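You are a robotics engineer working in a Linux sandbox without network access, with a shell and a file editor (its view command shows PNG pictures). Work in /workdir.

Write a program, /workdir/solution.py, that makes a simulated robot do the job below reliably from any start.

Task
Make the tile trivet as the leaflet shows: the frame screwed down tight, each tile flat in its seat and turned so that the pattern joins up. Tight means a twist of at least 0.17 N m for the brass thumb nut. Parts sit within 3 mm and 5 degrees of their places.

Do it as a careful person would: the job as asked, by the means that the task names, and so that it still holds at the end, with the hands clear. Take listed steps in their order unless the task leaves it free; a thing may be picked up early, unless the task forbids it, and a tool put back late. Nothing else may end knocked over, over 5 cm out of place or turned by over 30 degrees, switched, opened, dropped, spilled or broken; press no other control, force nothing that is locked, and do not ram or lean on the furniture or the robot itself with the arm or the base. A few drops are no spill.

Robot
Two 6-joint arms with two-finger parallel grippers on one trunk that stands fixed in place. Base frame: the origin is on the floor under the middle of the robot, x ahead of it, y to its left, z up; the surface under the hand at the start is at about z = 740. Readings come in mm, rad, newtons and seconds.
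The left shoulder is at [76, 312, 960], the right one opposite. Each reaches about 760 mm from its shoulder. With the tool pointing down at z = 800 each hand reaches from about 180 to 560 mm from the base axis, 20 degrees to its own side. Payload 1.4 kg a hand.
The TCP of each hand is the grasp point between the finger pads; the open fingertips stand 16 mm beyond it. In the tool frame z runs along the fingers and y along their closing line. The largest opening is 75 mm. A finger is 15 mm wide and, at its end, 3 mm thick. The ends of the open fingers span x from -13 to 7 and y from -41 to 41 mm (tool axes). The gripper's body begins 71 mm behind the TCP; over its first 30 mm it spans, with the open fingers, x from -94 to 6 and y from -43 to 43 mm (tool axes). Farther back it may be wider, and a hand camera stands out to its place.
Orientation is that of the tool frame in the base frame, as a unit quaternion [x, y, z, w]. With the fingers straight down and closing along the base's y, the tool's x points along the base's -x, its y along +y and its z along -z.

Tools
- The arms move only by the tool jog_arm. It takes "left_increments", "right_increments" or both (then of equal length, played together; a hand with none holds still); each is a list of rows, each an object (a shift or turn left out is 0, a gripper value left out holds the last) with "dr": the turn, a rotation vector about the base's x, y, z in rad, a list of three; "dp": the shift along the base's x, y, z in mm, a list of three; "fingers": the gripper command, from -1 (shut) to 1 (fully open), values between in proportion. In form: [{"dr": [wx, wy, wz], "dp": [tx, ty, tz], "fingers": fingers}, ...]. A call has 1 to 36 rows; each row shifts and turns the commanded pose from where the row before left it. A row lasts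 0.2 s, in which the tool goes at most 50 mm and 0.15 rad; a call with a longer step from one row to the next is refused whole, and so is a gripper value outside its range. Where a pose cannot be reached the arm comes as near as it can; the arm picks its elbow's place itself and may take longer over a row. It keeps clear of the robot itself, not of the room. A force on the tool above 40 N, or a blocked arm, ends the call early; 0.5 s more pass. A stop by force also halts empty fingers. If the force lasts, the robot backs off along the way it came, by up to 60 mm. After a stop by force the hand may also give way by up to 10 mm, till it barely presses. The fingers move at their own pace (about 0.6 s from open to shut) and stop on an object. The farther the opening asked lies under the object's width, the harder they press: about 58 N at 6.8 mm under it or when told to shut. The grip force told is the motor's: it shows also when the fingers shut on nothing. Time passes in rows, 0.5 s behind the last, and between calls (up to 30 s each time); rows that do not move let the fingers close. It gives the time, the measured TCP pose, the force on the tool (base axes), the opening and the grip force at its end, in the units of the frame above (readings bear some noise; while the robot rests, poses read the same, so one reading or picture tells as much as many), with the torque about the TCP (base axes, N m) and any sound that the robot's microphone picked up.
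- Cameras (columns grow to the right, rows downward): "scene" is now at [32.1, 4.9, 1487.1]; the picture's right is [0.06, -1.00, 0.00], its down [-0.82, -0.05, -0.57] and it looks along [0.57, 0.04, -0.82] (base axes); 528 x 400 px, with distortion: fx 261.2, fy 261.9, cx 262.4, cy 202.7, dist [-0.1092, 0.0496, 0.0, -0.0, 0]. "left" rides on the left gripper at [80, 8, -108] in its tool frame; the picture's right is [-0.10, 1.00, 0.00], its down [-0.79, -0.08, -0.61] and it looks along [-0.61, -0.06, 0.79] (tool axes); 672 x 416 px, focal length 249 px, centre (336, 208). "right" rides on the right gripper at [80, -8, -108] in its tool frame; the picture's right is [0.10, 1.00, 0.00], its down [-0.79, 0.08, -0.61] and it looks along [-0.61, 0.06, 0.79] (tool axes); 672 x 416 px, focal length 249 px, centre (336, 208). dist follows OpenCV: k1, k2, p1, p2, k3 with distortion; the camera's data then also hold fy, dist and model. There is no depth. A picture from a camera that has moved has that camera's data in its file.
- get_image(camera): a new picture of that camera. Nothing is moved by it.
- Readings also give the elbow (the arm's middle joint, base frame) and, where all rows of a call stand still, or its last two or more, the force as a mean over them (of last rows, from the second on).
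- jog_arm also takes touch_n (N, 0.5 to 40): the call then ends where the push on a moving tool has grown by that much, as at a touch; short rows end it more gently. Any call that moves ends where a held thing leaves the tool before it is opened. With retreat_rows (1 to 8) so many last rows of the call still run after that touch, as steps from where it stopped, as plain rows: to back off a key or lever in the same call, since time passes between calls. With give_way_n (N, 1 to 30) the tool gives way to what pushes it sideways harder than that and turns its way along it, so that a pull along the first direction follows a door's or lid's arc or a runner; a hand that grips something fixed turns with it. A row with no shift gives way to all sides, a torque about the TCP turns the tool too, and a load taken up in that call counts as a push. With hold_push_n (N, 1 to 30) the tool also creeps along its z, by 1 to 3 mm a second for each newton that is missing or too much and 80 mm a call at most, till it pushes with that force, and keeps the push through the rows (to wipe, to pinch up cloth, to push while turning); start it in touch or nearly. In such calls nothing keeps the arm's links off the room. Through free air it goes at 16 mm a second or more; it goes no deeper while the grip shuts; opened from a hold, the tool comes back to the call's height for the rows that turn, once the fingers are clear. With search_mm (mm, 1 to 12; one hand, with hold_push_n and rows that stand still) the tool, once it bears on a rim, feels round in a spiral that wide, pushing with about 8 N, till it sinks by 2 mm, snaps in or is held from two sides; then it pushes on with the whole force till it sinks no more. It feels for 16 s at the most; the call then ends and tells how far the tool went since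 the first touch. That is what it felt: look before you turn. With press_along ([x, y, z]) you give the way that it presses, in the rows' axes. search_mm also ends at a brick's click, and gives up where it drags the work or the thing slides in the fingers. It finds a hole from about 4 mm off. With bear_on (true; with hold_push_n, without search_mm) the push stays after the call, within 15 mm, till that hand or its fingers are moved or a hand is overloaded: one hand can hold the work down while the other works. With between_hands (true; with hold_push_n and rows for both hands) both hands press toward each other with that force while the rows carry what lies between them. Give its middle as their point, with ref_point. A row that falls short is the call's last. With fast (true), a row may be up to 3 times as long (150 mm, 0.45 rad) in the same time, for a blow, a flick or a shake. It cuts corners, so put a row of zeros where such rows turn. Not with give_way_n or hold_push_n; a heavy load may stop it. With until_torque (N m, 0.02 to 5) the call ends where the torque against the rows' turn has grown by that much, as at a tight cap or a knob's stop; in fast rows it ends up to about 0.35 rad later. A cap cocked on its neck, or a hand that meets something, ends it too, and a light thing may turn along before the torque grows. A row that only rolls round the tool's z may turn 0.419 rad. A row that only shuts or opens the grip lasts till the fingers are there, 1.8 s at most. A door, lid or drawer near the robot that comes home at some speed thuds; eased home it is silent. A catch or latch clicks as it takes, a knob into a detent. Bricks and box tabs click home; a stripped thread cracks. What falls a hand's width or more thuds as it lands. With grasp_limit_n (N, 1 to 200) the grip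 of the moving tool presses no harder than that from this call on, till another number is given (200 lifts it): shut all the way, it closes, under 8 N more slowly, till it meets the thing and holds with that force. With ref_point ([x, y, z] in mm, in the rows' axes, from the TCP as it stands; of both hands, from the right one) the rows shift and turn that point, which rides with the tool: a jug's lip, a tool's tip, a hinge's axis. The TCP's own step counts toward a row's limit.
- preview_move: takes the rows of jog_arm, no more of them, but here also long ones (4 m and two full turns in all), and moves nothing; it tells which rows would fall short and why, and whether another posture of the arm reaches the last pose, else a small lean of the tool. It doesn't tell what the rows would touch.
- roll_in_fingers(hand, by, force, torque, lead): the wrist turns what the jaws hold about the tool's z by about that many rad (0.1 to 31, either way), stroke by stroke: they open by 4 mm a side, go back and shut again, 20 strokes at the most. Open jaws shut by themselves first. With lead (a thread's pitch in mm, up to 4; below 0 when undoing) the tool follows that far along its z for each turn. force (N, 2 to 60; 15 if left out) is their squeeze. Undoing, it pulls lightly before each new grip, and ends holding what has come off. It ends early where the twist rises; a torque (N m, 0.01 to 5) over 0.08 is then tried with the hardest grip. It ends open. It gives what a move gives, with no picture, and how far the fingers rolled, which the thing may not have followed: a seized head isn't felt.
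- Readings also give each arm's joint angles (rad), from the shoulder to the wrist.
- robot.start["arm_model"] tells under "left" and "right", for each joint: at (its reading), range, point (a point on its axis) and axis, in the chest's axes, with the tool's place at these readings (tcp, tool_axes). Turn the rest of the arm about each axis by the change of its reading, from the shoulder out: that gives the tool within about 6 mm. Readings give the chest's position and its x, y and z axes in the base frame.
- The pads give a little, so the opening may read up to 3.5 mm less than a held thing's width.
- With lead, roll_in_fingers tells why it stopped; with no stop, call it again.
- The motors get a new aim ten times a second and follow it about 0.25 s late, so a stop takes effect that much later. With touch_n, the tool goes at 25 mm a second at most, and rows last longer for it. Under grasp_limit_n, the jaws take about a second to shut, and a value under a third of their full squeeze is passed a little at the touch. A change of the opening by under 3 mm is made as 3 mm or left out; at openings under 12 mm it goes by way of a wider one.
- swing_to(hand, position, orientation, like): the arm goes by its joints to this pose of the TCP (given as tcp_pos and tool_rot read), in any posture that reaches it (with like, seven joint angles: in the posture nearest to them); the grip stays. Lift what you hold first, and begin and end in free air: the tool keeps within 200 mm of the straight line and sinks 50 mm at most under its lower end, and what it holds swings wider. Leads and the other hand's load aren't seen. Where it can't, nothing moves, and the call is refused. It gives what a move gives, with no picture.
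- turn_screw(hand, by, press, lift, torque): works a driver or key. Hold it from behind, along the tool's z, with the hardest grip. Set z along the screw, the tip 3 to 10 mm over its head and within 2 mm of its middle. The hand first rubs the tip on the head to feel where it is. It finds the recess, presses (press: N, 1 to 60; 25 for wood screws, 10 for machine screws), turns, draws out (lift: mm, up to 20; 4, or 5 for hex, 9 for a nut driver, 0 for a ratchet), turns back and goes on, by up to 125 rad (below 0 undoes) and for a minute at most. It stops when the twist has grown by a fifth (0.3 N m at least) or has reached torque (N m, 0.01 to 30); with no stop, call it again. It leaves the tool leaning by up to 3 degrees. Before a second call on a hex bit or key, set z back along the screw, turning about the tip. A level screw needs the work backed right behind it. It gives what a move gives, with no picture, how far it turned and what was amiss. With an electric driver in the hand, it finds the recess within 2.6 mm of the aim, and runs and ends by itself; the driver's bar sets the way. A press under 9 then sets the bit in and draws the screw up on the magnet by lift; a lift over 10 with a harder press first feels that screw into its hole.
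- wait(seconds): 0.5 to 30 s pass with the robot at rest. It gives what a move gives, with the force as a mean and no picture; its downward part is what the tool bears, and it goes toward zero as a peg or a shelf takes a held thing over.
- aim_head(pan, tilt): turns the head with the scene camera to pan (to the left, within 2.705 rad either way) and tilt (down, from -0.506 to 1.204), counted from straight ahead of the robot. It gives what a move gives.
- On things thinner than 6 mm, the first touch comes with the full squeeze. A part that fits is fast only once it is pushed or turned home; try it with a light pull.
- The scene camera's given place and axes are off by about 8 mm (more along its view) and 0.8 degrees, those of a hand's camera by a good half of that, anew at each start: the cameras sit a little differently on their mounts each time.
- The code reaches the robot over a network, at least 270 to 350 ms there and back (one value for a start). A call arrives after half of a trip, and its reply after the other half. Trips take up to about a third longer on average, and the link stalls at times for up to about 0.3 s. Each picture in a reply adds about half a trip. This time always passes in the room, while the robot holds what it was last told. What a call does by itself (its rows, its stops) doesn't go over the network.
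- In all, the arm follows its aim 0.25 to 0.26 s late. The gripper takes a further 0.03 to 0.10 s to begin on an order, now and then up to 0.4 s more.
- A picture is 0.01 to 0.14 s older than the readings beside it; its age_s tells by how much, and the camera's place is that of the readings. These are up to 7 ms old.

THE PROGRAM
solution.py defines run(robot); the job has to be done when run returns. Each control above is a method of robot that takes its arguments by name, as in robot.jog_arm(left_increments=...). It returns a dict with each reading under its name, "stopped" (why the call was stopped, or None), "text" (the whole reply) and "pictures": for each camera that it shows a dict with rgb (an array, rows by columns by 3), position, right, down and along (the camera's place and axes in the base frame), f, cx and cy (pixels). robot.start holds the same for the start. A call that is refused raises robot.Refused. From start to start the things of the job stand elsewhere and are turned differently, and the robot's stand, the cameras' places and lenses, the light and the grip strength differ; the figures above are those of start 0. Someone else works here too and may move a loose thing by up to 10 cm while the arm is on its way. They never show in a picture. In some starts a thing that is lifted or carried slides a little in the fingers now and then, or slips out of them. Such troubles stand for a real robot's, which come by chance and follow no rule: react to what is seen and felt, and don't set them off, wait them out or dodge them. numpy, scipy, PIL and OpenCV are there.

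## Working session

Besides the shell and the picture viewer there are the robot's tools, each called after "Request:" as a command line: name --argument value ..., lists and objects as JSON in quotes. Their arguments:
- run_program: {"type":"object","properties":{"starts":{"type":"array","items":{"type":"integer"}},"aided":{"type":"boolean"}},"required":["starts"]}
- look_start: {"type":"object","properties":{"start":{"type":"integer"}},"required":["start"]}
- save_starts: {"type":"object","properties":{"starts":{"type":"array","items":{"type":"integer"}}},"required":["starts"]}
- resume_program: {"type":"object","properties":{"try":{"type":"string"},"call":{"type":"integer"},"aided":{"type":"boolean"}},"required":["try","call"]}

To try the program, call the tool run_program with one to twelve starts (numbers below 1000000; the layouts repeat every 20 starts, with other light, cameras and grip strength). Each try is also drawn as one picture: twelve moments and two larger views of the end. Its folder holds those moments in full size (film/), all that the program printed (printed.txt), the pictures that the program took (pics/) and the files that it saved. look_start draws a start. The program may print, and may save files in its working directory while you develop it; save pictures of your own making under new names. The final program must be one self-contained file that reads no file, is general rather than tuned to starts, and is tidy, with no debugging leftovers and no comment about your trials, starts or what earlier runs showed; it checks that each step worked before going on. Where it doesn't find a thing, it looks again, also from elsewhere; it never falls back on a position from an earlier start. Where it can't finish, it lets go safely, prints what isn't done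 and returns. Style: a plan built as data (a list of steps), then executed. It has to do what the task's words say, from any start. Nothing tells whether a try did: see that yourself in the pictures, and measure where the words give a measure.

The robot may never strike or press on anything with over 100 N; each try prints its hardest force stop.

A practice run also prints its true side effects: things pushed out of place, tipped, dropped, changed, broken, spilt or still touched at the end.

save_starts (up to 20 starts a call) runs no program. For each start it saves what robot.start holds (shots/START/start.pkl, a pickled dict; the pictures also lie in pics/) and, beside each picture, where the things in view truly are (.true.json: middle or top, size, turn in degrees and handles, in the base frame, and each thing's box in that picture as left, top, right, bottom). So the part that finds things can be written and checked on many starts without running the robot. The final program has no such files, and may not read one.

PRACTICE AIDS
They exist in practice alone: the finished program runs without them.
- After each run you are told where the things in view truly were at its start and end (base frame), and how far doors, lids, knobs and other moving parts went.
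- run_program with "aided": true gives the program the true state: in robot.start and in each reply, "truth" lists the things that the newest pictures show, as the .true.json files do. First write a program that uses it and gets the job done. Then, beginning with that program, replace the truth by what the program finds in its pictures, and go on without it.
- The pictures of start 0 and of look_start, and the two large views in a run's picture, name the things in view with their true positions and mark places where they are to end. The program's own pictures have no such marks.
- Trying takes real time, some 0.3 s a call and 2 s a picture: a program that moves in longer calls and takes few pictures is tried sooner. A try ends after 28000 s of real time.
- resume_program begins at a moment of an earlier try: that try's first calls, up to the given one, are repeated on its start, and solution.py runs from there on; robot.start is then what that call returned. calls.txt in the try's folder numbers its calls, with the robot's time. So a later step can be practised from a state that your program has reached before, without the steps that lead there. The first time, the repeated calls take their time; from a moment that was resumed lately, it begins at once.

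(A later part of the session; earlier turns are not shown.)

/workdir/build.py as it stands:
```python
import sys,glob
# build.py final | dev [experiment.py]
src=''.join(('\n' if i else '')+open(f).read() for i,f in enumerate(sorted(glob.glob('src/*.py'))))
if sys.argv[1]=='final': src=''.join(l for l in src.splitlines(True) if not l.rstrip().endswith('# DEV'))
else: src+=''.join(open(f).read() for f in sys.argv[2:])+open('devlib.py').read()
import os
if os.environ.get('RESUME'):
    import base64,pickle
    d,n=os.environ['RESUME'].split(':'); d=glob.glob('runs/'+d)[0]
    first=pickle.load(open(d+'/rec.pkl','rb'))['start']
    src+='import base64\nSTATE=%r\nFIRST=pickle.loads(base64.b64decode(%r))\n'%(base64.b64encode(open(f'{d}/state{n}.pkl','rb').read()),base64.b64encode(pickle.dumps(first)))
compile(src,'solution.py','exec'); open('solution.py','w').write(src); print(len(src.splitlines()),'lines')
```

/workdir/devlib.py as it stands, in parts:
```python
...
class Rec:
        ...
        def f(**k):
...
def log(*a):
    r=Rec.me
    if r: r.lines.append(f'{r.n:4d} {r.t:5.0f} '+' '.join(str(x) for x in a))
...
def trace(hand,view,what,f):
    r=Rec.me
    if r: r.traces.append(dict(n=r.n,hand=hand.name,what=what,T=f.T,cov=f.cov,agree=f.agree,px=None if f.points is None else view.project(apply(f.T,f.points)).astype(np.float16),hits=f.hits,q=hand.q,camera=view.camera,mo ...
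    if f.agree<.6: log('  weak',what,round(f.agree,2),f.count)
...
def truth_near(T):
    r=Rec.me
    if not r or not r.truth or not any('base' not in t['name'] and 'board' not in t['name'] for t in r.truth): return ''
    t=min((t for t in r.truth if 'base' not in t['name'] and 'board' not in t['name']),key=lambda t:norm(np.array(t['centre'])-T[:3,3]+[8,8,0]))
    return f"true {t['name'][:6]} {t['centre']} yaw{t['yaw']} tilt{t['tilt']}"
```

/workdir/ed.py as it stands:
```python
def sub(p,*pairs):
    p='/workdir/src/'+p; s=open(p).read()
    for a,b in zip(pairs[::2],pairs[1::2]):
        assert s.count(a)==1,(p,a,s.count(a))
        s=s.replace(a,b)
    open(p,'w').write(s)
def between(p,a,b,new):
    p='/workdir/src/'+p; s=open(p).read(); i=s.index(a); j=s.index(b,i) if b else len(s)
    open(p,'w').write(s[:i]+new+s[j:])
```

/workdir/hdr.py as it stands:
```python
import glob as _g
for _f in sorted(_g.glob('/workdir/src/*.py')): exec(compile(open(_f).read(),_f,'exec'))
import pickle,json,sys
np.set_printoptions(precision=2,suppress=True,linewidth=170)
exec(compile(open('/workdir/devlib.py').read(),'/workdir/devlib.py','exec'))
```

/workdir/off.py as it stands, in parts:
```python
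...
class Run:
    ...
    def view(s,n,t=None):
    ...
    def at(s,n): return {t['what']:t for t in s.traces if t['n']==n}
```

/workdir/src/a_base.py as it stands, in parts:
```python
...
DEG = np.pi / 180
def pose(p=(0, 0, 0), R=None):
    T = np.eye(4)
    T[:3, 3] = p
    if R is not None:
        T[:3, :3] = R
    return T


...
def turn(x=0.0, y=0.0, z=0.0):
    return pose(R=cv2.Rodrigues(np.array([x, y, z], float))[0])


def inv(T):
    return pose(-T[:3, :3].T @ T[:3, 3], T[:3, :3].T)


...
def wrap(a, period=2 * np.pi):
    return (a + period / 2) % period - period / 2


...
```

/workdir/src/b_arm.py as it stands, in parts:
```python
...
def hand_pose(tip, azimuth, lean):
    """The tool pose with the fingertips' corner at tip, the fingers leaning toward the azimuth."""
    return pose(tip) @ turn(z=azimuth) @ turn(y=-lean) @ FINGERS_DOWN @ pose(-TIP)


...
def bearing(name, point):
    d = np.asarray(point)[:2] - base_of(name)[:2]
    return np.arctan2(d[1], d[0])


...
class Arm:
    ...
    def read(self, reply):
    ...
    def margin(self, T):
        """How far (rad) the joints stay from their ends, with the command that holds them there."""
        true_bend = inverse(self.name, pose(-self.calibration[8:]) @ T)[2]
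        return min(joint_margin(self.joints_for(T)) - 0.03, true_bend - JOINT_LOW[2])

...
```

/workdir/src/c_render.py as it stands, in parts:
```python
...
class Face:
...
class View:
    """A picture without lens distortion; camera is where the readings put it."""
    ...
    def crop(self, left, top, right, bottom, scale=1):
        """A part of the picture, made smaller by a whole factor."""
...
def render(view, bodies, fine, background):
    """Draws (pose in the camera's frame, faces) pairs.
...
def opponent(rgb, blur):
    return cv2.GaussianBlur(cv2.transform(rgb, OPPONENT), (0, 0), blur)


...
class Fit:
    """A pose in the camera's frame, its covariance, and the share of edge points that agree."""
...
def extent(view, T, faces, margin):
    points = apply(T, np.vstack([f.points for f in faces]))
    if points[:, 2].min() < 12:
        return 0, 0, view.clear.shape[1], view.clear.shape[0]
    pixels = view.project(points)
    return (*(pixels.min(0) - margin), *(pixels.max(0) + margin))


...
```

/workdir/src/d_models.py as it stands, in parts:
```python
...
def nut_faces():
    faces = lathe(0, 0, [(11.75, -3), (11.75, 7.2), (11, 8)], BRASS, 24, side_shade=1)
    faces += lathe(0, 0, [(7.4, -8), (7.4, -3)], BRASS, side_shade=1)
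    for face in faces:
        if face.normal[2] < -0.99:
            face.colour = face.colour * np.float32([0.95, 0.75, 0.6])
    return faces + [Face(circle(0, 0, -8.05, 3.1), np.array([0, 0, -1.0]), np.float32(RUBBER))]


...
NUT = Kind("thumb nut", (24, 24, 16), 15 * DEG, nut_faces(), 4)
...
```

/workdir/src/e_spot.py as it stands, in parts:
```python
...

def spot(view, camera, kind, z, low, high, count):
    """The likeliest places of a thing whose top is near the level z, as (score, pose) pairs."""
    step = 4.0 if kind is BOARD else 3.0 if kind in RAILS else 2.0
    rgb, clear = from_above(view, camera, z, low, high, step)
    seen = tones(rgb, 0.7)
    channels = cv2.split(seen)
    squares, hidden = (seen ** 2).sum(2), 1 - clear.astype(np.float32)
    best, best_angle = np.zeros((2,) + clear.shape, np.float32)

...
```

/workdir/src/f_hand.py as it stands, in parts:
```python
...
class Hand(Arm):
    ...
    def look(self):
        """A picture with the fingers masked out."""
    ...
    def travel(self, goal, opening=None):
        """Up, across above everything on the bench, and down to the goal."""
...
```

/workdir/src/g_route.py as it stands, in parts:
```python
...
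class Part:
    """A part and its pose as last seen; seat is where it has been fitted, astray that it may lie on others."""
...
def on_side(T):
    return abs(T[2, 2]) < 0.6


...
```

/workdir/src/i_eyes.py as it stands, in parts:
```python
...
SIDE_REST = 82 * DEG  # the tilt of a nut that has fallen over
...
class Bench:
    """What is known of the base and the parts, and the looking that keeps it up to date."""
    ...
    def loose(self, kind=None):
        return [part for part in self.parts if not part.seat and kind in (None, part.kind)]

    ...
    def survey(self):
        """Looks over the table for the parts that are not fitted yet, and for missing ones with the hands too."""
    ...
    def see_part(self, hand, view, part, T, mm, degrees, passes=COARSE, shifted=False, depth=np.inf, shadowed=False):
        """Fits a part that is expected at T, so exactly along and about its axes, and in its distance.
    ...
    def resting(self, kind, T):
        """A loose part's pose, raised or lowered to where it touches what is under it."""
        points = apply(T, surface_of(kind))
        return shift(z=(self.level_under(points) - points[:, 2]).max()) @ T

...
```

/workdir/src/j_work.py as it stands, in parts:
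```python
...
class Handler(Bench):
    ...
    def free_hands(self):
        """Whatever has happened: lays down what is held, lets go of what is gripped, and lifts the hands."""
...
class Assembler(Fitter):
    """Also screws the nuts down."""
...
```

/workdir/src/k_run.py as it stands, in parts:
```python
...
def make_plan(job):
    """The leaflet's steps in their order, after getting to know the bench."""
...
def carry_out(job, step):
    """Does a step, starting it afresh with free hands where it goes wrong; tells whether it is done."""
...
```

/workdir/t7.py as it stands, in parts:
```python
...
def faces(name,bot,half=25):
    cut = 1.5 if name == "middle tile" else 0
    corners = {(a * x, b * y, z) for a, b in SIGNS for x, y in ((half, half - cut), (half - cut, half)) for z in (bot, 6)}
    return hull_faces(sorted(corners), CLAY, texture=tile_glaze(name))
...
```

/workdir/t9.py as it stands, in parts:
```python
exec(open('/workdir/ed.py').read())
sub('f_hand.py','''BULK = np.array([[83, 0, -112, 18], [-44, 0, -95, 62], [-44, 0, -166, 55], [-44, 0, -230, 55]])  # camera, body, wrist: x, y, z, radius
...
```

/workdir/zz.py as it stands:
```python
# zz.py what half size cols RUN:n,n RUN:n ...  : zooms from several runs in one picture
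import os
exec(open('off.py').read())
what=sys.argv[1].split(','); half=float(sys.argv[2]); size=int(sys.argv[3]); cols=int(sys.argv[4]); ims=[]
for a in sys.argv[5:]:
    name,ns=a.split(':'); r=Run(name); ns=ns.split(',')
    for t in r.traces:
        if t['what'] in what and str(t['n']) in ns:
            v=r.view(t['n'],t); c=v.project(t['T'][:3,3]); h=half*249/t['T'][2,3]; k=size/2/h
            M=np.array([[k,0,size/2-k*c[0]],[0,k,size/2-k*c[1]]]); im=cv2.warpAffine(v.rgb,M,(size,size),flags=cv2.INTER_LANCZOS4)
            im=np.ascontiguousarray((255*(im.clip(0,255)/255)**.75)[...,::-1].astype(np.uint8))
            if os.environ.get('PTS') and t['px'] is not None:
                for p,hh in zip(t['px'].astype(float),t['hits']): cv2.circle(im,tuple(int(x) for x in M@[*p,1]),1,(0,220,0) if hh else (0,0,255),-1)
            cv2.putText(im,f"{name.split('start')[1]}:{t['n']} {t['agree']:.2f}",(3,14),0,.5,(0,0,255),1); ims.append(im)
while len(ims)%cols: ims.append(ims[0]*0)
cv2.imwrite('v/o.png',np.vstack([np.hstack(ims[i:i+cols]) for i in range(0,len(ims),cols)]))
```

View /workdir/v/o.png

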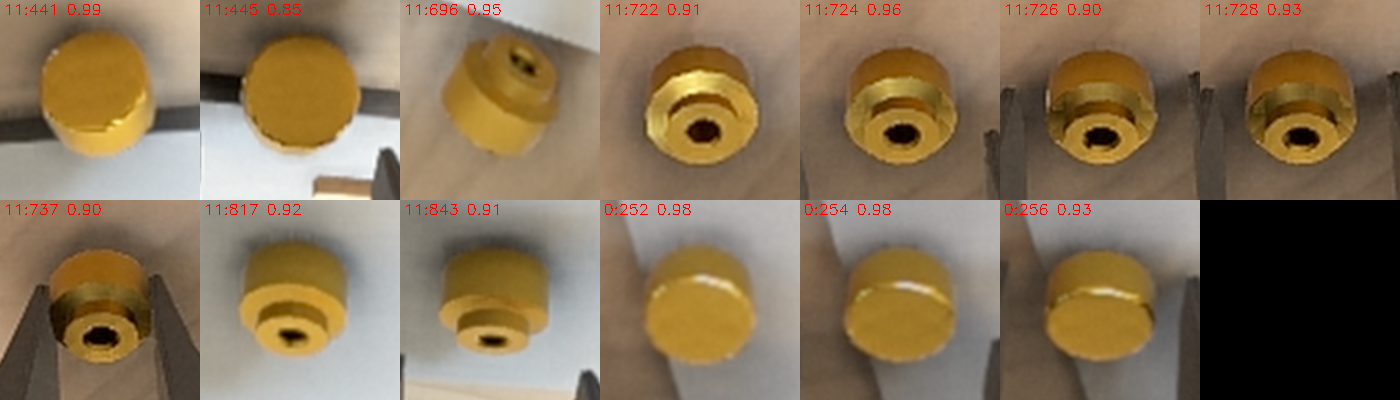

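```bash
cd /workdir && cat > e7.py <<'EOF'

def experiment(robot):
    job=Assembler(robot); plan=make_plan(job)
    for step in plan[:2]+plan[3:4]: carry_out(job,step)
    job.survey(); h=job.hands[1]
    for part in job.loose(NUT):
        log('NUT',part.T[:3,3],truth_near(part.T))
        for swing,lean in [(0,12),(0,33),(0,44),(45,33),(80,20),(-45,33),(-80,20),(0,-30)]:
            tool=hand_pose(part.T[:3,3]+[0,0,43],bearing('right',part.T[:,3])+swing*DEG,lean*DEG)
            if h.margin(tool)<0.05: continue
            try:
                h.travel(tool,38); v=h.look()
                trace(h,v,'nut',Fit(inv(v.camera)@part.T,np.eye(6),1.0)); log(' view',swing,lean,truth_near(part.T))
            except Trouble as t: log('TROUBLE',t); job.free_hands()
EOF
python3 build.py dev e7.py
```

```text
2389 lines
```

Request:
run_program --starts '[11,31]' --aided true

```text
start 11: the program ran to its end; ended at 177 s after 69 calls; force stops 0; side effects: none; picture: runs/031_start11/film.png
truly, at the start (base frame, mm): light frame rail middle [533.0, -193.0, 760.0], turned 0.0 degrees; light frame rail middle [533.0, -305.0, 760.0], turned 0.0 degrees; dark frame rail middle [533.0, -249.0, 760.0], turned 0.0 degrees; dark frame rail middle [533.0, -361.0, 760.0], turned 0.0 degrees; middle tile middle [431.0, 136.0, 754.0], turned 153.0 degrees; edge tile middle [457.0, 394.0, 754.0], turned 170.0 degrees; edge tile middle [530.0, 244.0, 754.0], turned -93.0 degrees; edge tile middle [540.0, 129.0, 754.0], turned 80.0 degrees; edge tile middle [677.0, 252.0, 754.0], turned 145.0 degrees; corner tile middle [317.0, 335.0, 746.0], turned 71.0 degrees; corner tile middle [404.0, 238.0, 752.0], turned -10.0 degrees; corner tile middle [612.0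, 158.0, 754.0], turned -94.0 degrees; corner tile middle [607.0, 377.0, 754.0], turned 81.0 degrees; brass thumb nut middle [443.0, -518.0, 748.0], turned 163.0 degrees; brass thumb nut middle [395.0, -400.0, 751.0], turned -82.0 degrees; brass thumb nut middle [535.0, -484.0, 751.0], turned 81.0 degrees
truly, at the end (base frame, mm): light frame rail middle [533.0, -193.0, 760.0], turned 0.0 degrees; light frame rail middle [533.0, -305.0, 760.0], turned 0.0 degrees; dark frame rail middle [533.0, -249.0, 760.0], turned 0.0 degrees; dark frame rail middle [533.0, -361.0, 760.0], turned 0.0 degrees; middle tile middle [431.0, 136.0, 754.0], turned 153.0 degrees; edge tile middle [457.0, 394.0, 754.0], turned 170.0 degrees; edge tile middle [530.0, 244.0, 754.0], turned -93.0 degrees; edge tile middle [540.0, 129.0, 754.0], turned 80.0 degrees; edge tile middle [677.0, 252.0, 754.0], turned 145.0 degrees; corner tile middle [317.0, 335.0, 746.0], turned 71.0 degrees; corner tile middle [404.0, 238.0, 752.0], turned -10.0 degrees; corner tile middle [612.0, 158.0, 754.0], turned -94.0 degrees; corner tile middle [607.0, 377.0, 754.0], turned 81.0 degrees; brass thumb nut middle [395.0, -400.0, 751.0], turned -82.0 degrees; brass thumb nut middle [535.0, -484.0, 751.0], turned 81.0 degrees; brass thumb nut middle [704.0, -457.0, 756.0], turned 178.0 degrees
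calls 69 time 176.3 cpu 15

start 31: the program ran to its end; ended at 180 s after 69 calls; force stops 0; side effects: none; picture: runs/031_start31/film.png
truly, at the start (base frame, mm): light frame rail middle [533.0, -193.0, 760.0], turned 0.0 degrees; light frame rail middle [533.0, -305.0, 760.0], turned 0.0 degrees; dark frame rail middle [533.0, -249.0, 760.0], turned 0.0 degrees; dark frame rail middle [533.0, -361.0, 760.0], turned 0.0 degrees; middle tile middle [431.0, 136.0, 754.0], turned 153.0 degrees; edge tile middle [457.0, 394.0, 754.0], turned 170.0 degrees; edge tile middle [530.0, 244.0, 754.0], turned -93.0 degrees; edge tile middle [540.0, 129.0, 754.0], turned 80.0 degrees; edge tile middle [677.0, 252.0, 754.0], turned 145.0 degrees; corner tile middle [317.0, 335.0, 746.0], turned 71.0 degrees; corner tile middle [404.0, 238.0, 752.0], turned -10.0 degrees; corner tile middle [612.0, 158.0, 754.0], turned -94.0 degrees; corner tile middle [607.0, 377.0, 754.0], turned 81.0 degrees; brass thumb nut middle [443.0, -518.0, 748.0], turned 163.0 degrees; brass thumb nut middle [395.0, -400.0, 751.0], turned -82.0 degrees; brass thumb nut middle [535.0, -484.0, 751.0], turned 81.0 degrees
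truly, at the end (base frame, mm): light frame rail middle [533.0, -193.0, 760.0], turned 0.0 degrees; light frame rail middle [533.0, -305.0, 760.0], turned 0.0 degrees; dark frame rail middle [533.0, -249.0, 760.0], turned 0.0 degrees; dark frame rail middle [533.0, -361.0, 760.0], turned 0.0 degrees; middle tile middle [431.0, 136.0, 754.0], turned 153.0 degrees; edge tile middle [457.0, 394.0, 754.0], turned 170.0 degrees; edge tile middle [530.0, 244.0, 754.0], turned -93.0 degrees; edge tile middle [540.0, 129.0, 754.0], turned 80.0 degrees; edge tile middle [677.0, 252.0, 754.0], turned 145.0 degrees; corner tile middle [317.0, 335.0, 746.0], turned 71.0 degrees; corner tile middle [404.0, 238.0, 752.0], turned -10.0 degrees; corner tile middle [612.0, 158.0, 754.0], turned -94.0 degrees; corner tile middle [607.0, 377.0, 754.0], turned 81.0 degrees; brass thumb nut middle [395.0, -400.0, 751.0], turned -82.0 degrees; brass thumb nut middle [535.0, -484.0, 751.0], turned 81.0 degrees; brass thumb nut middle [704.0, -457.0, 756.0], turned 178.0 degrees
calls 69 time 179.4 cpu 15
```

```bash
cd /workdir; grep -E "NUT|view" runs/031_start11/log.txt | cut -c1-120 | awk '{printf "%s; ", ($3=="NUT"? "\n"$0 : $1" "$4" "$5)}'; echo; python3 zz.py nut 30 170 8 031_start11:$(seq -s, 1 70) 031_start31:$(seq -s, 1 70)
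```

```text
  25    50 NUT [ 393.  -381.2  748. ] true brass  [395.0, -400.0, 751.0] yaw-82.0 tilt82; 27 0 12; 29 0 33; 31 0 44; 33 45 33; 35 80 20; 37 -45 33; 39 -80 20; 
  39    96 NUT [ 441.4 -496.2  748. ] true brass  [443.0, -518.0, 748.0] yaw163.0 tilt0; 41 0 12; 43 0 33; 45 0 44; 47 45 33; 49 80 20; 51 -45 33; 53 -80 20; 
  53   132 NUT [ 532.2 -463.9  748. ] true brass  [535.0, -484.0, 751.0] yaw81.0 tilt82; 55 0 12; 57 0 33; 59 0 44; 61 45 33; 63 80 20; 65 -45 33; 67 -80 20; 
  67   170 NUT [ 702.1 -436.8  756. ] true brass  [535.0, -484.0, 751.0] yaw81.0 tilt82; 69 0 44; 
```

View /workdir/v/o.png

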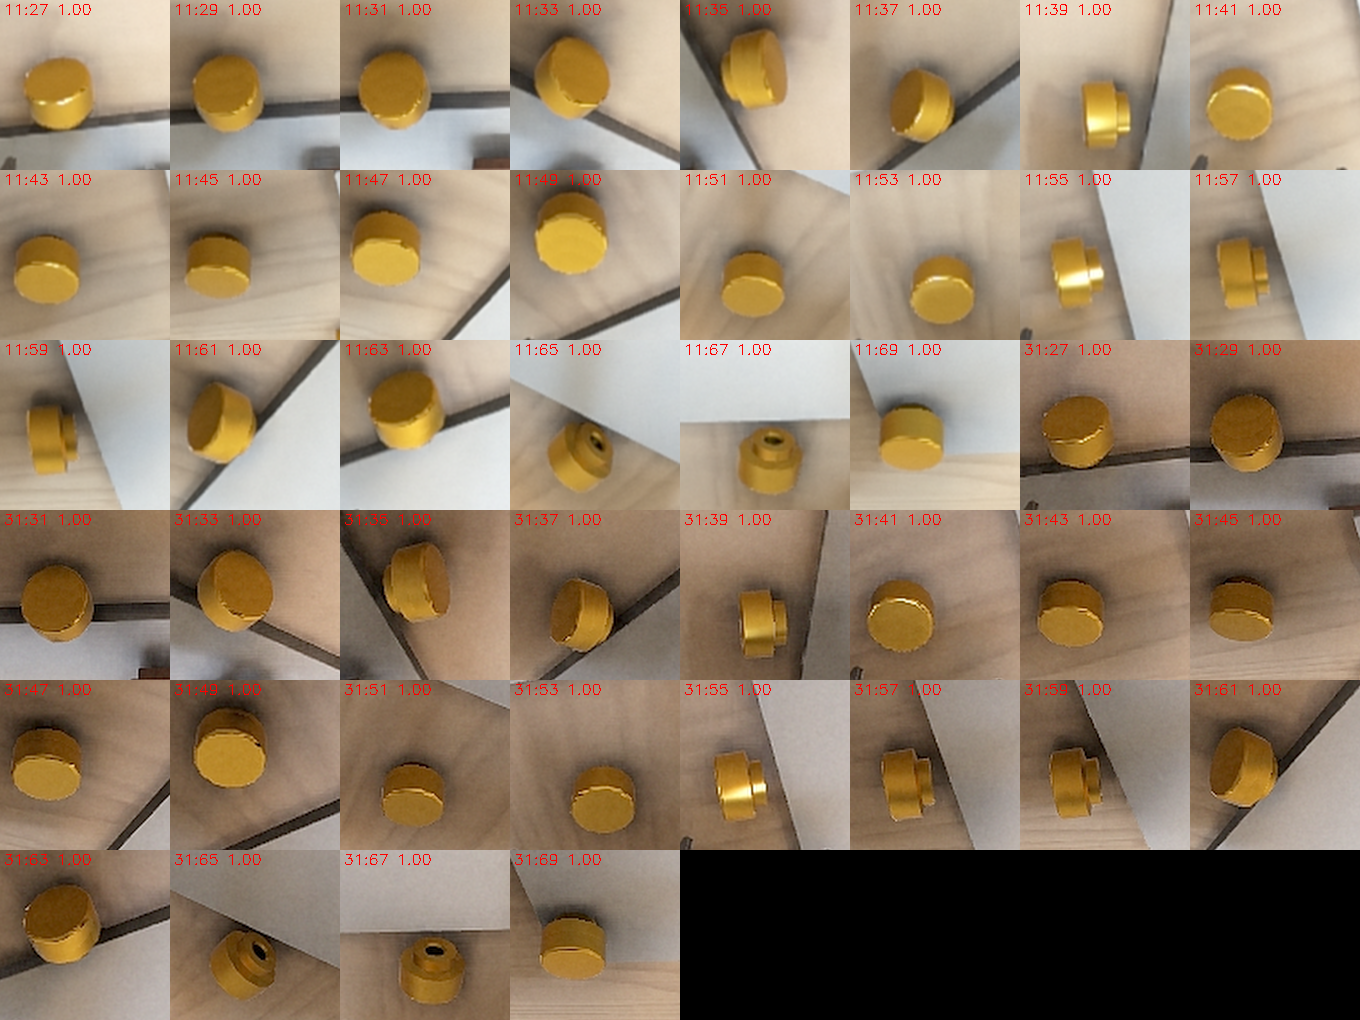

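```bash
cd /workdir && export OMP_NUM_THREADS=1 OPENBLAS_NUM_THREADS=1 && cat > nutset.py <<'EOF'
exec(open('off.py').read())
import re
# dataset: (name, n, view, believed T, bench, true axis)
def bench(r):
    st=pickle.load(open(sorted(glob.glob(r.d+'/state*.pkl'),key=lambda f:int(f.split('state')[-1][:-4]))[2],'rb'))
    B=Bench.__new__(Bench); B.board=st['board']; B.parts=[]; return B
class H: board=None
def axis(yaw,tilt): return (turn(z=yaw*DEG)@turn(y=-tilt*DEG))[:3,2]
items=[]
for name in('031_start11','031_start31'):
    r=Run(name); B=bench(r)
    for t in r.traces:
        if t['what']=='nut':
            n=t['n']; items.append((name,n,r.view(n,t),t['camera']@t['T'],B,'A' if n<40 else 'B' if 54<n<68 else 'up'))
r=Run('025_start11'); B=bench(r)
for n,c in((441,'A'),(696,'B'),(722,'inv'),(724,'inv'),(817,'inv'),(829,'inv'),(841,'inv'),(466,'up'),(487,'up'),(792,'up')):
    t=r.at(n)['part']; items.append((r.d[-11:],n,r.view(n,t),t['camera']@t['T'],B,c))
for s in (0,4,5,14,17,19):
    r=Run(f'025_start{s}'); B=bench(r)
    ns=[int(l.split()[0]) for l in open(r.d+'/log.txt') if 'TAKE thumb' in l][:6]
    for n in ns:
        t=next((t for t in r.traces if t['n']>n and t['what']=='part'),None)
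        items.append((r.d[-11:],t['n'],r.view(t['n'],t),t['camera']@t['T'],B,'up'))
out=[]
t0=time.time()
for name,n,v,T,B,c in items:
    part=Part(NUT,T); fits=[]
    for az,ang in [(0,0),(0,np.pi)]+[(a,SIDE_REST) for a in np.arange(16)*np.pi/8]:
        start=B.resting(NUT,pose(T[:3,3])@turn(z=az)@turn(y=-ang))
        mm,deg=((3,8,8),(8,1,.1)) if on_side(start) else ((8,8,2.5),(.1,.1,.1))
        fits.append(B.see_part(H,v,part,start,mm,deg,shifted=True))
    out.append((name,n,v,c,fits))
print(len(out),time.time()-t0)
pickle.dump([(a,b,vars(v),c,[(f.T,f.agree) for f in fs]) for a,b,v,c,fs in out],open('nutset.pkl','wb'))
EOF
python3 nutset.py && cat > t.py <<'EOF'
exec(open('off.py').read())
D=pickle.load(open('nutset.pkl','rb'))
MARK=[Face(f.points,f.normal,np.float32([1,1,1])*(255 if f.colour[0]<50 else 120+70*np.round(f.normal[2]-.0))) for f in NUT.faces]
def strength(rgb,blur,knee):
    image=opponent(np.log(rgb+25),blur)*np.float32([0.6,1,1])
    g2=sum((cv2.Sobel(image,cv2.CV_32F,a,b,scale=.125)**2).sum(2) for a,b in((1,0),(0,1)))
    return np.sqrt(g2/(g2+knee**2))
def like(v,T,blur,knee,mblur,dil):
    part=v.crop(*extent(v,T,NUT.faces,6))
    drawn,_,owner=render(part,[(T,MARK)],3,(0,0,0))
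    mask=(cv2.dilate((owner[1::3,1::3]>=0).astype(np.uint8),np.ones((dil,dil)))>0)&part.clear
    if mask.sum()<30: return 0
    return np.corrcoef(strength(drawn,mblur,.05)[mask],strength(part.rgb,blur,knee)[mask])[0,1]
def cls(v,T):
    W=v.camera@T
    if W[2,2]>.6: return 'up'
    if W[2,2]<-.6: return 'inv'
    az=np.arctan2(W[1,2],W[0,2])/DEG
    return az
def right(c,k):
    if c in('up','inv'): return k==c
    if isinstance(k,str): return False
    return abs(wrap(k-{'A':180,'B':AZB}[c],360))<35
for name,n,v,c,fits in D[:0]: pass
AZB=float(sys.argv[1])
for P in [(0.6,.03,.8,3),(0.6,.06,.8,3),(0.8,.03,1.,3),(0.6,.03,.8,5),(0.6,.015,.8,3)]:
    res=[]
    for name,n,v,c,fits in D:
        v=View(**v); ks=[cls(v,T) for T,_ in fits]; ok=np.array([right(c,k) for k in ks]); L=np.array([like(v,T,*P) for T,_ in fits]); A=np.array([a for _,a in fits])
        res.append((name,n,c,L,A,ok,ks))
    for w in (0,.5,1,99):
        m=np.array([(L+w*A)[ok].max()-(L+w*A)[~ok].max() for _,_,_,L,A,ok,_ in res])/(1+w); cs=np.array([r[2] for r in res])
        print(P,w,' '.join(f"{c}: min{m[cs==c].min():.2f} med{np.median(m[cs==c]):.2f} bad{(m[cs==c]<0).sum()}/{(cs==c).sum()}" for c in('up','inv','A','B')))
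if len(sys.argv)>2:
  for name,n,c,L,A,ok,ks in res:
    if c!='up': i=(L+.5*A).argmax(); print(name,n,c,ks[i] if isinstance(ks[i],str) else round(ks[i]),round(L[i],2),round(A[i],2),end=' | ')
EOF
python3 t.py 90 x
```

```text
87 50.34153366088867
(0.6, 0.03, 0.8, 3) 0 up: min-0.08 med0.25 bad2/52 inv: min0.10 med0.21 bad0/5 A: min0.03 med0.21 bad0/15 B: min-0.58 med-0.40 bad15/15
(0.6, 0.03, 0.8, 3) 0.5 up: min0.03 med0.24 bad0/52 inv: min-0.05 med0.03 bad2/5 A: min0.14 med0.20 bad0/15 B: min-0.53 med-0.41 bad15/15
(0.6, 0.03, 0.8, 3) 1 up: min0.05 med0.21 bad0/52 inv: min-0.12 med-0.07 bad5/5 A: min0.13 med0.20 bad0/15 B: min-0.50 med-0.40 bad15/15
(0.6, 0.03, 0.8, 3) 99 up: min-0.02 med0.14 bad1/52 inv: min-0.42 med-0.34 bad5/5 A: min0.02 med0.11 bad0/15 B: min-0.46 med-0.26 bad10/15
(0.6, 0.06, 0.8, 3) 0 up: min-0.06 med0.27 bad2/52 inv: min0.17 med0.22 bad0/5 A: min0.06 med0.24 bad0/15 B: min-0.61 med-0.41 bad15/15
(0.6, 0.06, 0.8, 3) 0.5 up: min0.02 med0.25 bad0/52 inv: min-0.00 med0.03 bad2/5 A: min0.16 med0.21 bad0/15 B: min-0.55 med-0.44 bad15/15
(0.6, 0.06, 0.8, 3) 1 up: min0.04 med0.22 bad0/52 inv: min-0.10 med-0.07 bad5/5 A: min0.12 med0.20 bad0/15 B: min-0.52 med-0.41 bad15/15
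(0.6, 0.06, 0.8, 3) 99 up: min-0.02 med0.14 bad1/52 inv: min-0.42 med-0.34 bad5/5 A: min0.02 med0.11 bad0/15 B: min-0.46 med-0.26 bad10/15
(0.8, 0.03, 1.0, 3) 0 up: min-0.09 med0.25 bad2/52 inv: min0.15 med0.21 bad0/5 A: min0.01 med0.22 bad0/15 B: min-0.61 med-0.41 bad15/15
(0.8, 0.03, 1.0, 3) 0.5 up: min0.04 med0.24 bad0/52 inv: min-0.01 med0.02 bad2/5 A: min0.13 med0.20 bad0/15 B: min-0.55 med-0.40 bad15/15
(0.8, 0.03, 1.0, 3) 1 up: min0.05 med0.22 bad0/52 inv: min-0.10 med-0.08 bad5/5 A: min0.14 med0.19 bad0/15 B: min-0.52 med-0.40 bad15/15
(0.8, 0.03, 1.0, 3) 99 up: min-0.02 med0.14 bad1/52 inv: min-0.42 med-0.34 bad5/5 A: min0.02 med0.11 bad0/15 B: min-0.46 med-0.26 bad10/15
(0.6, 0.03, 0.8, 5) 0 up: min-0.14 med0.24 bad2/52 inv: min0.13 med0.21 bad0/5 A: min0.04 med0.20 bad0/15 B: min-0.56 med-0.41 bad15/15
(0.6, 0.03, 0.8, 5) 0.5 up: min0.01 med0.24 bad0/52 inv: min-0.03 med0.05 bad2/5 A: min0.14 med0.19 bad0/15 B: min-0.51 med-0.41 bad15/15
(0.6, 0.03, 0.8, 5) 1 up: min0.03 med0.21 bad0/52 inv: min-0.11 med-0.05 bad5/5 A: min0.12 med0.19 bad0/15 B: min-0.49 med-0.41 bad15/15
(0.6, 0.03, 0.8, 5) 99 up: min-0.02 med0.14 bad1/52 inv: min-0.42 med-0.34 bad5/5 A: min0.02 med0.11 bad0/15 B: min-0.46 med-0.26 bad10/15
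(0.6, 0.015, 0.8, 3) 0 up: min-0.08 med0.21 bad2/52 inv: min0.07 med0.19 bad0/5 A: min0.01 med0.17 bad0/15 B: min-0.53 med-0.39 bad15/15
(0.6, 0.015, 0.8, 3) 0.5 up: min0.06 med0.21 bad0/52 inv: min-0.07 med0.02 bad2/5 A: min0.12 med0.18 bad0/15 B: min-0.48 med-0.36 bad15/15
(0.6, 0.015, 0.8, 3) 1 up: min0.07 med0.20 bad0/52 inv: min-0.14 med-0.08 bad5/5 A: min0.12 med0.18 bad0/15 B: min-0.47 med-0.36 bad15/15
(0.6, 0.015, 0.8, 3) 99 up: min-0.02 med0.14 bad1/52 inv: min-0.42 med-0.34 bad5/5 A: min0.02 med0.11 bad0/15 B: min-0.46 med-0.26 bad10/15
031_start11 27 A -175 0.7 0.93 | 031_start11 29 A -176 0.7 0.99 | 031_start11 31 A -175 0.74 0.97 | 031_start11 33 A -178 0.7 0.98 | 031_start11 35 A -177 0.56 1.0 | 031_start11 37 A -175 0.63 0.91 | 031_start11 39 A -173 0.49 0.85 | 031_start11 55 B -96 0.46 0.99 | 031_start11 57 B -96 0.63 0.94 | 031_start11 59 B -99 0.59 0.9 | 031_start11 61 B -99 0.56 0.91 | 031_start11 63 B -98 0.63 0.96 | 031_start11 65 B -97 0.62 0.66 | 031_start11 67 B -97 0.62 0.7 | 031_start31 27 A -177 0.63 0.99 | 031_start31 29 A -176 0.61 0.96 | 031_start31 31 A -176 0.6 0.98 | 031_start31 33 A -180 0.61 1.0 | 031_start31 35 A -177 0.54 0.95 | 031_start31 37 A -177 0.56 0.89 | 031_start31 39 A -180 0.54 0.94 | 031_start31 55 B -96 0.5 0.89 | 031_start31 57 B -100 0.54 0.77 | 031_start31 59 B -101 0.58 0.75 | 031_start31 61 B -97 0.59 0.91 | 031_start31 63 B -97 0.65 0.88 | 031_start31 65 B -96 0.63 0.61 | 031_start31 67 B -98 0.57 0.62 | 025_start11 441 A -176 0.72 0.99 | 025_start11 696 B -98 0.65 0.78 | 025_start11 722 inv up 0.34 0.91 | 025_start11 724 inv up 0.35 0.97 | 025_start11 817 inv inv 0.6 0.51 | 025_start11 829 inv inv 0.59 0.53 | 025_start11 841 inv inv 0.6 0.55 | 
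```

```bash
cd /workdir && export OMP_NUM_THREADS=1 OPENBLAS_NUM_THREADS=1 && cat > /tmp/e.py <<'EOF'
exec(open('/workdir/ed.py').read())
sub('d_models.py','''    for face in faces:
        if face.normal[2] < -0.99:
            face.colour = face.colour * np.float32([0.95, 0.75, 0.6])
''','')
EOF
python3 /tmp/e.py; python3 nutset.py && sed -i 's/for P in \[.*\]:/for P in [(0.6,.1,.8,3),(0.6,.06,.8,3)]:/; s/for w in (0,.5,1,99)/for w in (0,.3,.6,1,99)/' t.py && cat >> t.py <<'EOF'
print()
for name,n,c,L,A,ok,ks in res:
    S=L+.6*A; m=S[ok].max()-S[~ok].max()
    if m<.2: i=np.where(~ok,S,-9).argmax(); j=np.where(ok,S,-9).argmax(); print(name,n,c,round(m,2),'right',L[j].round(2),round(A[j],2),'wrong',ks[i] if isinstance(ks[i],str) else round(ks[i]),L[i].round(2),round(A[i],2))
U=np.array([(L[0],A[0],c=='up') for _,_,c,L,A,_,_ in res]); S=U[:,0]+.6*U[:,1]
print('upright hyp, truly up',np.sort(S[U[:,2]>0]).round(2).tolist()); print('not up',np.sort(S[U[:,2]==0]).round(2).tolist())
EOF
python3 t.py -97
```

```text
87 46.137901067733765
(0.6, 0.1, 0.8, 3) 0 up: min-0.06 med0.27 bad2/52 inv: min0.23 med0.24 bad0/5 A: min0.07 med0.24 bad0/15 B: min0.03 med0.23 bad0/15
(0.6, 0.1, 0.8, 3) 0.3 up: min0.02 med0.25 bad0/52 inv: min0.17 med0.19 bad0/5 A: min0.14 med0.22 bad0/15 B: min0.01 med0.22 bad0/15
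(0.6, 0.1, 0.8, 3) 0.6 up: min0.03 med0.24 bad0/52 inv: min0.12 med0.17 bad0/5 A: min0.13 med0.20 bad0/15 B: min-0.00 med0.20 bad1/15
(0.6, 0.1, 0.8, 3) 1 up: min0.04 med0.22 bad0/52 inv: min0.09 med0.14 bad0/5 A: min0.11 med0.20 bad0/15 B: min-0.01 med0.19 bad1/15
(0.6, 0.1, 0.8, 3) 99 up: min-0.02 med0.14 bad1/52 inv: min-0.05 med-0.01 bad3/5 A: min0.02 med0.11 bad0/15 B: min-0.09 med0.14 bad2/15
(0.6, 0.06, 0.8, 3) 0 up: min-0.06 med0.27 bad2/52 inv: min0.16 med0.23 bad0/5 A: min0.06 med0.24 bad0/15 B: min0.06 med0.26 bad0/15
(0.6, 0.06, 0.8, 3) 0.3 up: min0.02 med0.25 bad0/52 inv: min0.12 med0.19 bad0/5 A: min0.13 med0.22 bad0/15 B: min0.03 med0.25 bad0/15
(0.6, 0.06, 0.8, 3) 0.6 up: min0.03 med0.24 bad0/52 inv: min0.10 med0.17 bad0/5 A: min0.15 med0.20 bad0/15 B: min0.02 med0.23 bad0/15
(0.6, 0.06, 0.8, 3) 1 up: min0.04 med0.22 bad0/52 inv: min0.07 med0.14 bad0/5 A: min0.12 med0.20 bad0/15 B: min0.00 med0.21 bad0/15
(0.6, 0.06, 0.8, 3) 99 up: min-0.02 med0.14 bad1/52 inv: min-0.05 med-0.01 bad3/5 A: min0.02 med0.11 bad0/15 B: min-0.09 med0.14 bad2/15

031_start11 61 B 0.18 right 0.72 0.91 wrong -173 0.58 0.84
031_start11 67 B 0.03 right 0.69 0.88 wrong up 0.64 0.93
031_start31 67 B 0.18 right 0.67 0.86 wrong up 0.5 0.84
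025_start11 722 inv 0.16 right 0.6 0.89 wrong up 0.43 0.91
025_start11 724 inv 0.17 right 0.65 0.91 wrong up 0.45 0.97
025_start17 1052 up 0.05 right 0.07 0.82 wrong 47 0.07 0.74
025_start19 544 up 0.1 right 0.07 0.92 wrong 47 0.05 0.77
upright hyp, truly up [0.56, 0.62, 1.24, 1.25, 1.26, 1.26, 1.3, 1.31, 1.31, 1.34, 1.34, 1.36, 1.37, 1.38, 1.38, 1.38, 1.4, 1.4, 1.4, 1.4, 1.4, 1.41, 1.41, 1.41, 1.41, 1.42, 1.42, 1.42, 1.42, 1.42, 1.43, 1.43, 1.43, 1.43, 1.44, 1.44, 1.44, 1.44, 1.44, 1.45, 1.45, 1.45, 1.45, 1.45, 1.45, 1.45, 1.45, 1.45, 1.46, 1.46, 1.47, 1.48]
not up [0.02, 0.07, 0.17, 0.26, 0.33, 0.34, 0.37, 0.46, 0.63, 0.65, 0.87, 0.88, 0.88, 0.89, 0.94, 0.95, 0.96, 0.97, 0.97, 0.97, 0.97, 0.97, 0.98, 0.98, 0.98, 0.99, 1.0, 1.0, 1.02, 1.02, 1.03, 1.04, 1.06, 1.07, 1.2]
```

```bash
cd /workdir && export OMP_NUM_THREADS=1 OPENBLAS_NUM_THREADS=1 && cat > /tmp/e.py <<'EOF'
exec(open('/workdir/ed.py').read())
sub('e_spot.py','''def spot(view, camera''','''def edge_strength(rgb, blur):
    image = opponent(np.log(rgb + 25), blur) * np.float32([0.6, 1, 1])
    energy = sum((cv2.Sobel(image, cv2.CV_32F, *order, scale=0.125) ** 2).sum(2) for order in ((1, 0), (0, 1)))
    return np.sqrt(energy / (energy + 0.06 ** 2))


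def nut_likeness(view, found):
    """How well a nut's rims and hole are where a fit has them: its outline is much the same from either end."""
    part = view.crop(*extent(view, found.T, NUT.faces, 6))
    marked = [Face(face.points, face.normal, np.full(3, 120 + 70 * round(face.normal[2]))) for face in NUT.faces[:-1]]
    marked.append(Face(NUT.faces[-1].points, NUT.faces[-1].normal, np.full(3, 255)))
    drawn, _, owner = render(part, [(found.T, marked)], 3, (0, 0, 0))
    body = (owner[1::3, 1::3] >= 0).astype(np.uint8)
    near, inside = ((change(body, np.ones((3, 3))) > 0) & part.clear for change in (cv2.dilate, cv2.erode))
    if inside.sum() < 30:
        return 0.0
    rims = np.corrcoef(edge_strength(drawn, 0.8)[near], edge_strength(part.rgb, 0.6)[near])[0, 1]
    red = part.rgb[inside][:, 0]
    hole = np.mean(red < 0.45 * np.median(red)) - np.mean(drawn[inside][:, 0] > 230)
    return float(np.nan_to_num(rims)) + 0.6 * found.agree - 5 * min(abs(hole), 0.05)


def spot(view, camera''')
EOF
python3 /tmp/e.py; cat > t2.py <<'EOF'
exec(open('t.py').read().split("AZB=")[0]); AZB=-97
U=[];M=[]
for name,n,v,c,fits in D:
    v=View(**v); ks=[cls(v,T) for T,_ in fits]; ok=np.array([right(c,k) for k in ks]); S=np.array([nut_likeness(v,Fit(T,None,a)) for T,a in fits])
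    m=S[ok].max()-S[~ok].max(); U.append((S[0],c=='up',S[ok].max()))
    if m<.25: print(name,n,c,round(m,2),S[ok].max().round(2))
U=np.array(U); print('up',np.sort(U[U[:,1]>0,0]).round(2)[:12].tolist(),'not up',np.sort(U[U[:,1]==0,0]).round(2)[-6:].tolist(),'right one',np.sort(U[U[:,1]==0,2]).round(2)[:6].tolist())
EOF
python3 t2.py; PTS=1 python3 zz.py part 40 300 3 025_start17:1052 025_start19:544 025_start11:696;  grep -B3 -A6 -E "^ *1052 " runs/025_start17/log.txt | cut -c1-150 | head -12
```

```text
031_start11 33 A 0.22 1.46
031_start11 61 B 0.17 1.26
031_start11 67 B 0.11 1.19
031_start31 33 A 0.23 1.46
/025_start4 317 up 0.23 1.07
025_start17 653 up 0.08 1.05
025_start17 1052 up 0.07 0.54
025_start19 544 up 0.13 0.58
up [0.54, 0.58, 0.99, 1.02, 1.05, 1.07, 1.08, 1.09, 1.13, 1.15, 1.15, 1.17] not up [1.03, 1.04, 1.04, 1.07, 1.07, 1.07] right one [1.0, 1.07, 1.08, 1.15, 1.16, 1.16]
1050  1970   found thumb nut 0.58 [328.7 -58.5 748. ] 0 
1050  1970   found thumb nut 0.57 [330.7  -2.  748. ] 0 
1050  1970 TAKE thumb nut right lean48 side0 az-75 tip[ 0.   0.  -2.5] final cost5.1
1052  1983   with right lean48 side0 az-46 tip[ 0.   0.  -2.5] final cost5.1 [528.2 -399.7 747.4 | 2.6 -0.3 -0.0] true brass  [536.0, -381.0, 749.0] y
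1054  1987   odd 0.61 0.58 83
1054  1987   part again 0.61
1054  1987   odd 0.66 0.59 84
1054  1987   odd 0.47 0.5 83
1054  1987   tip off [-1.3 -0.8 -1.0 | 1.5 0.2 -0.1]
1056  1992   odd 0.73 0.54 82
```

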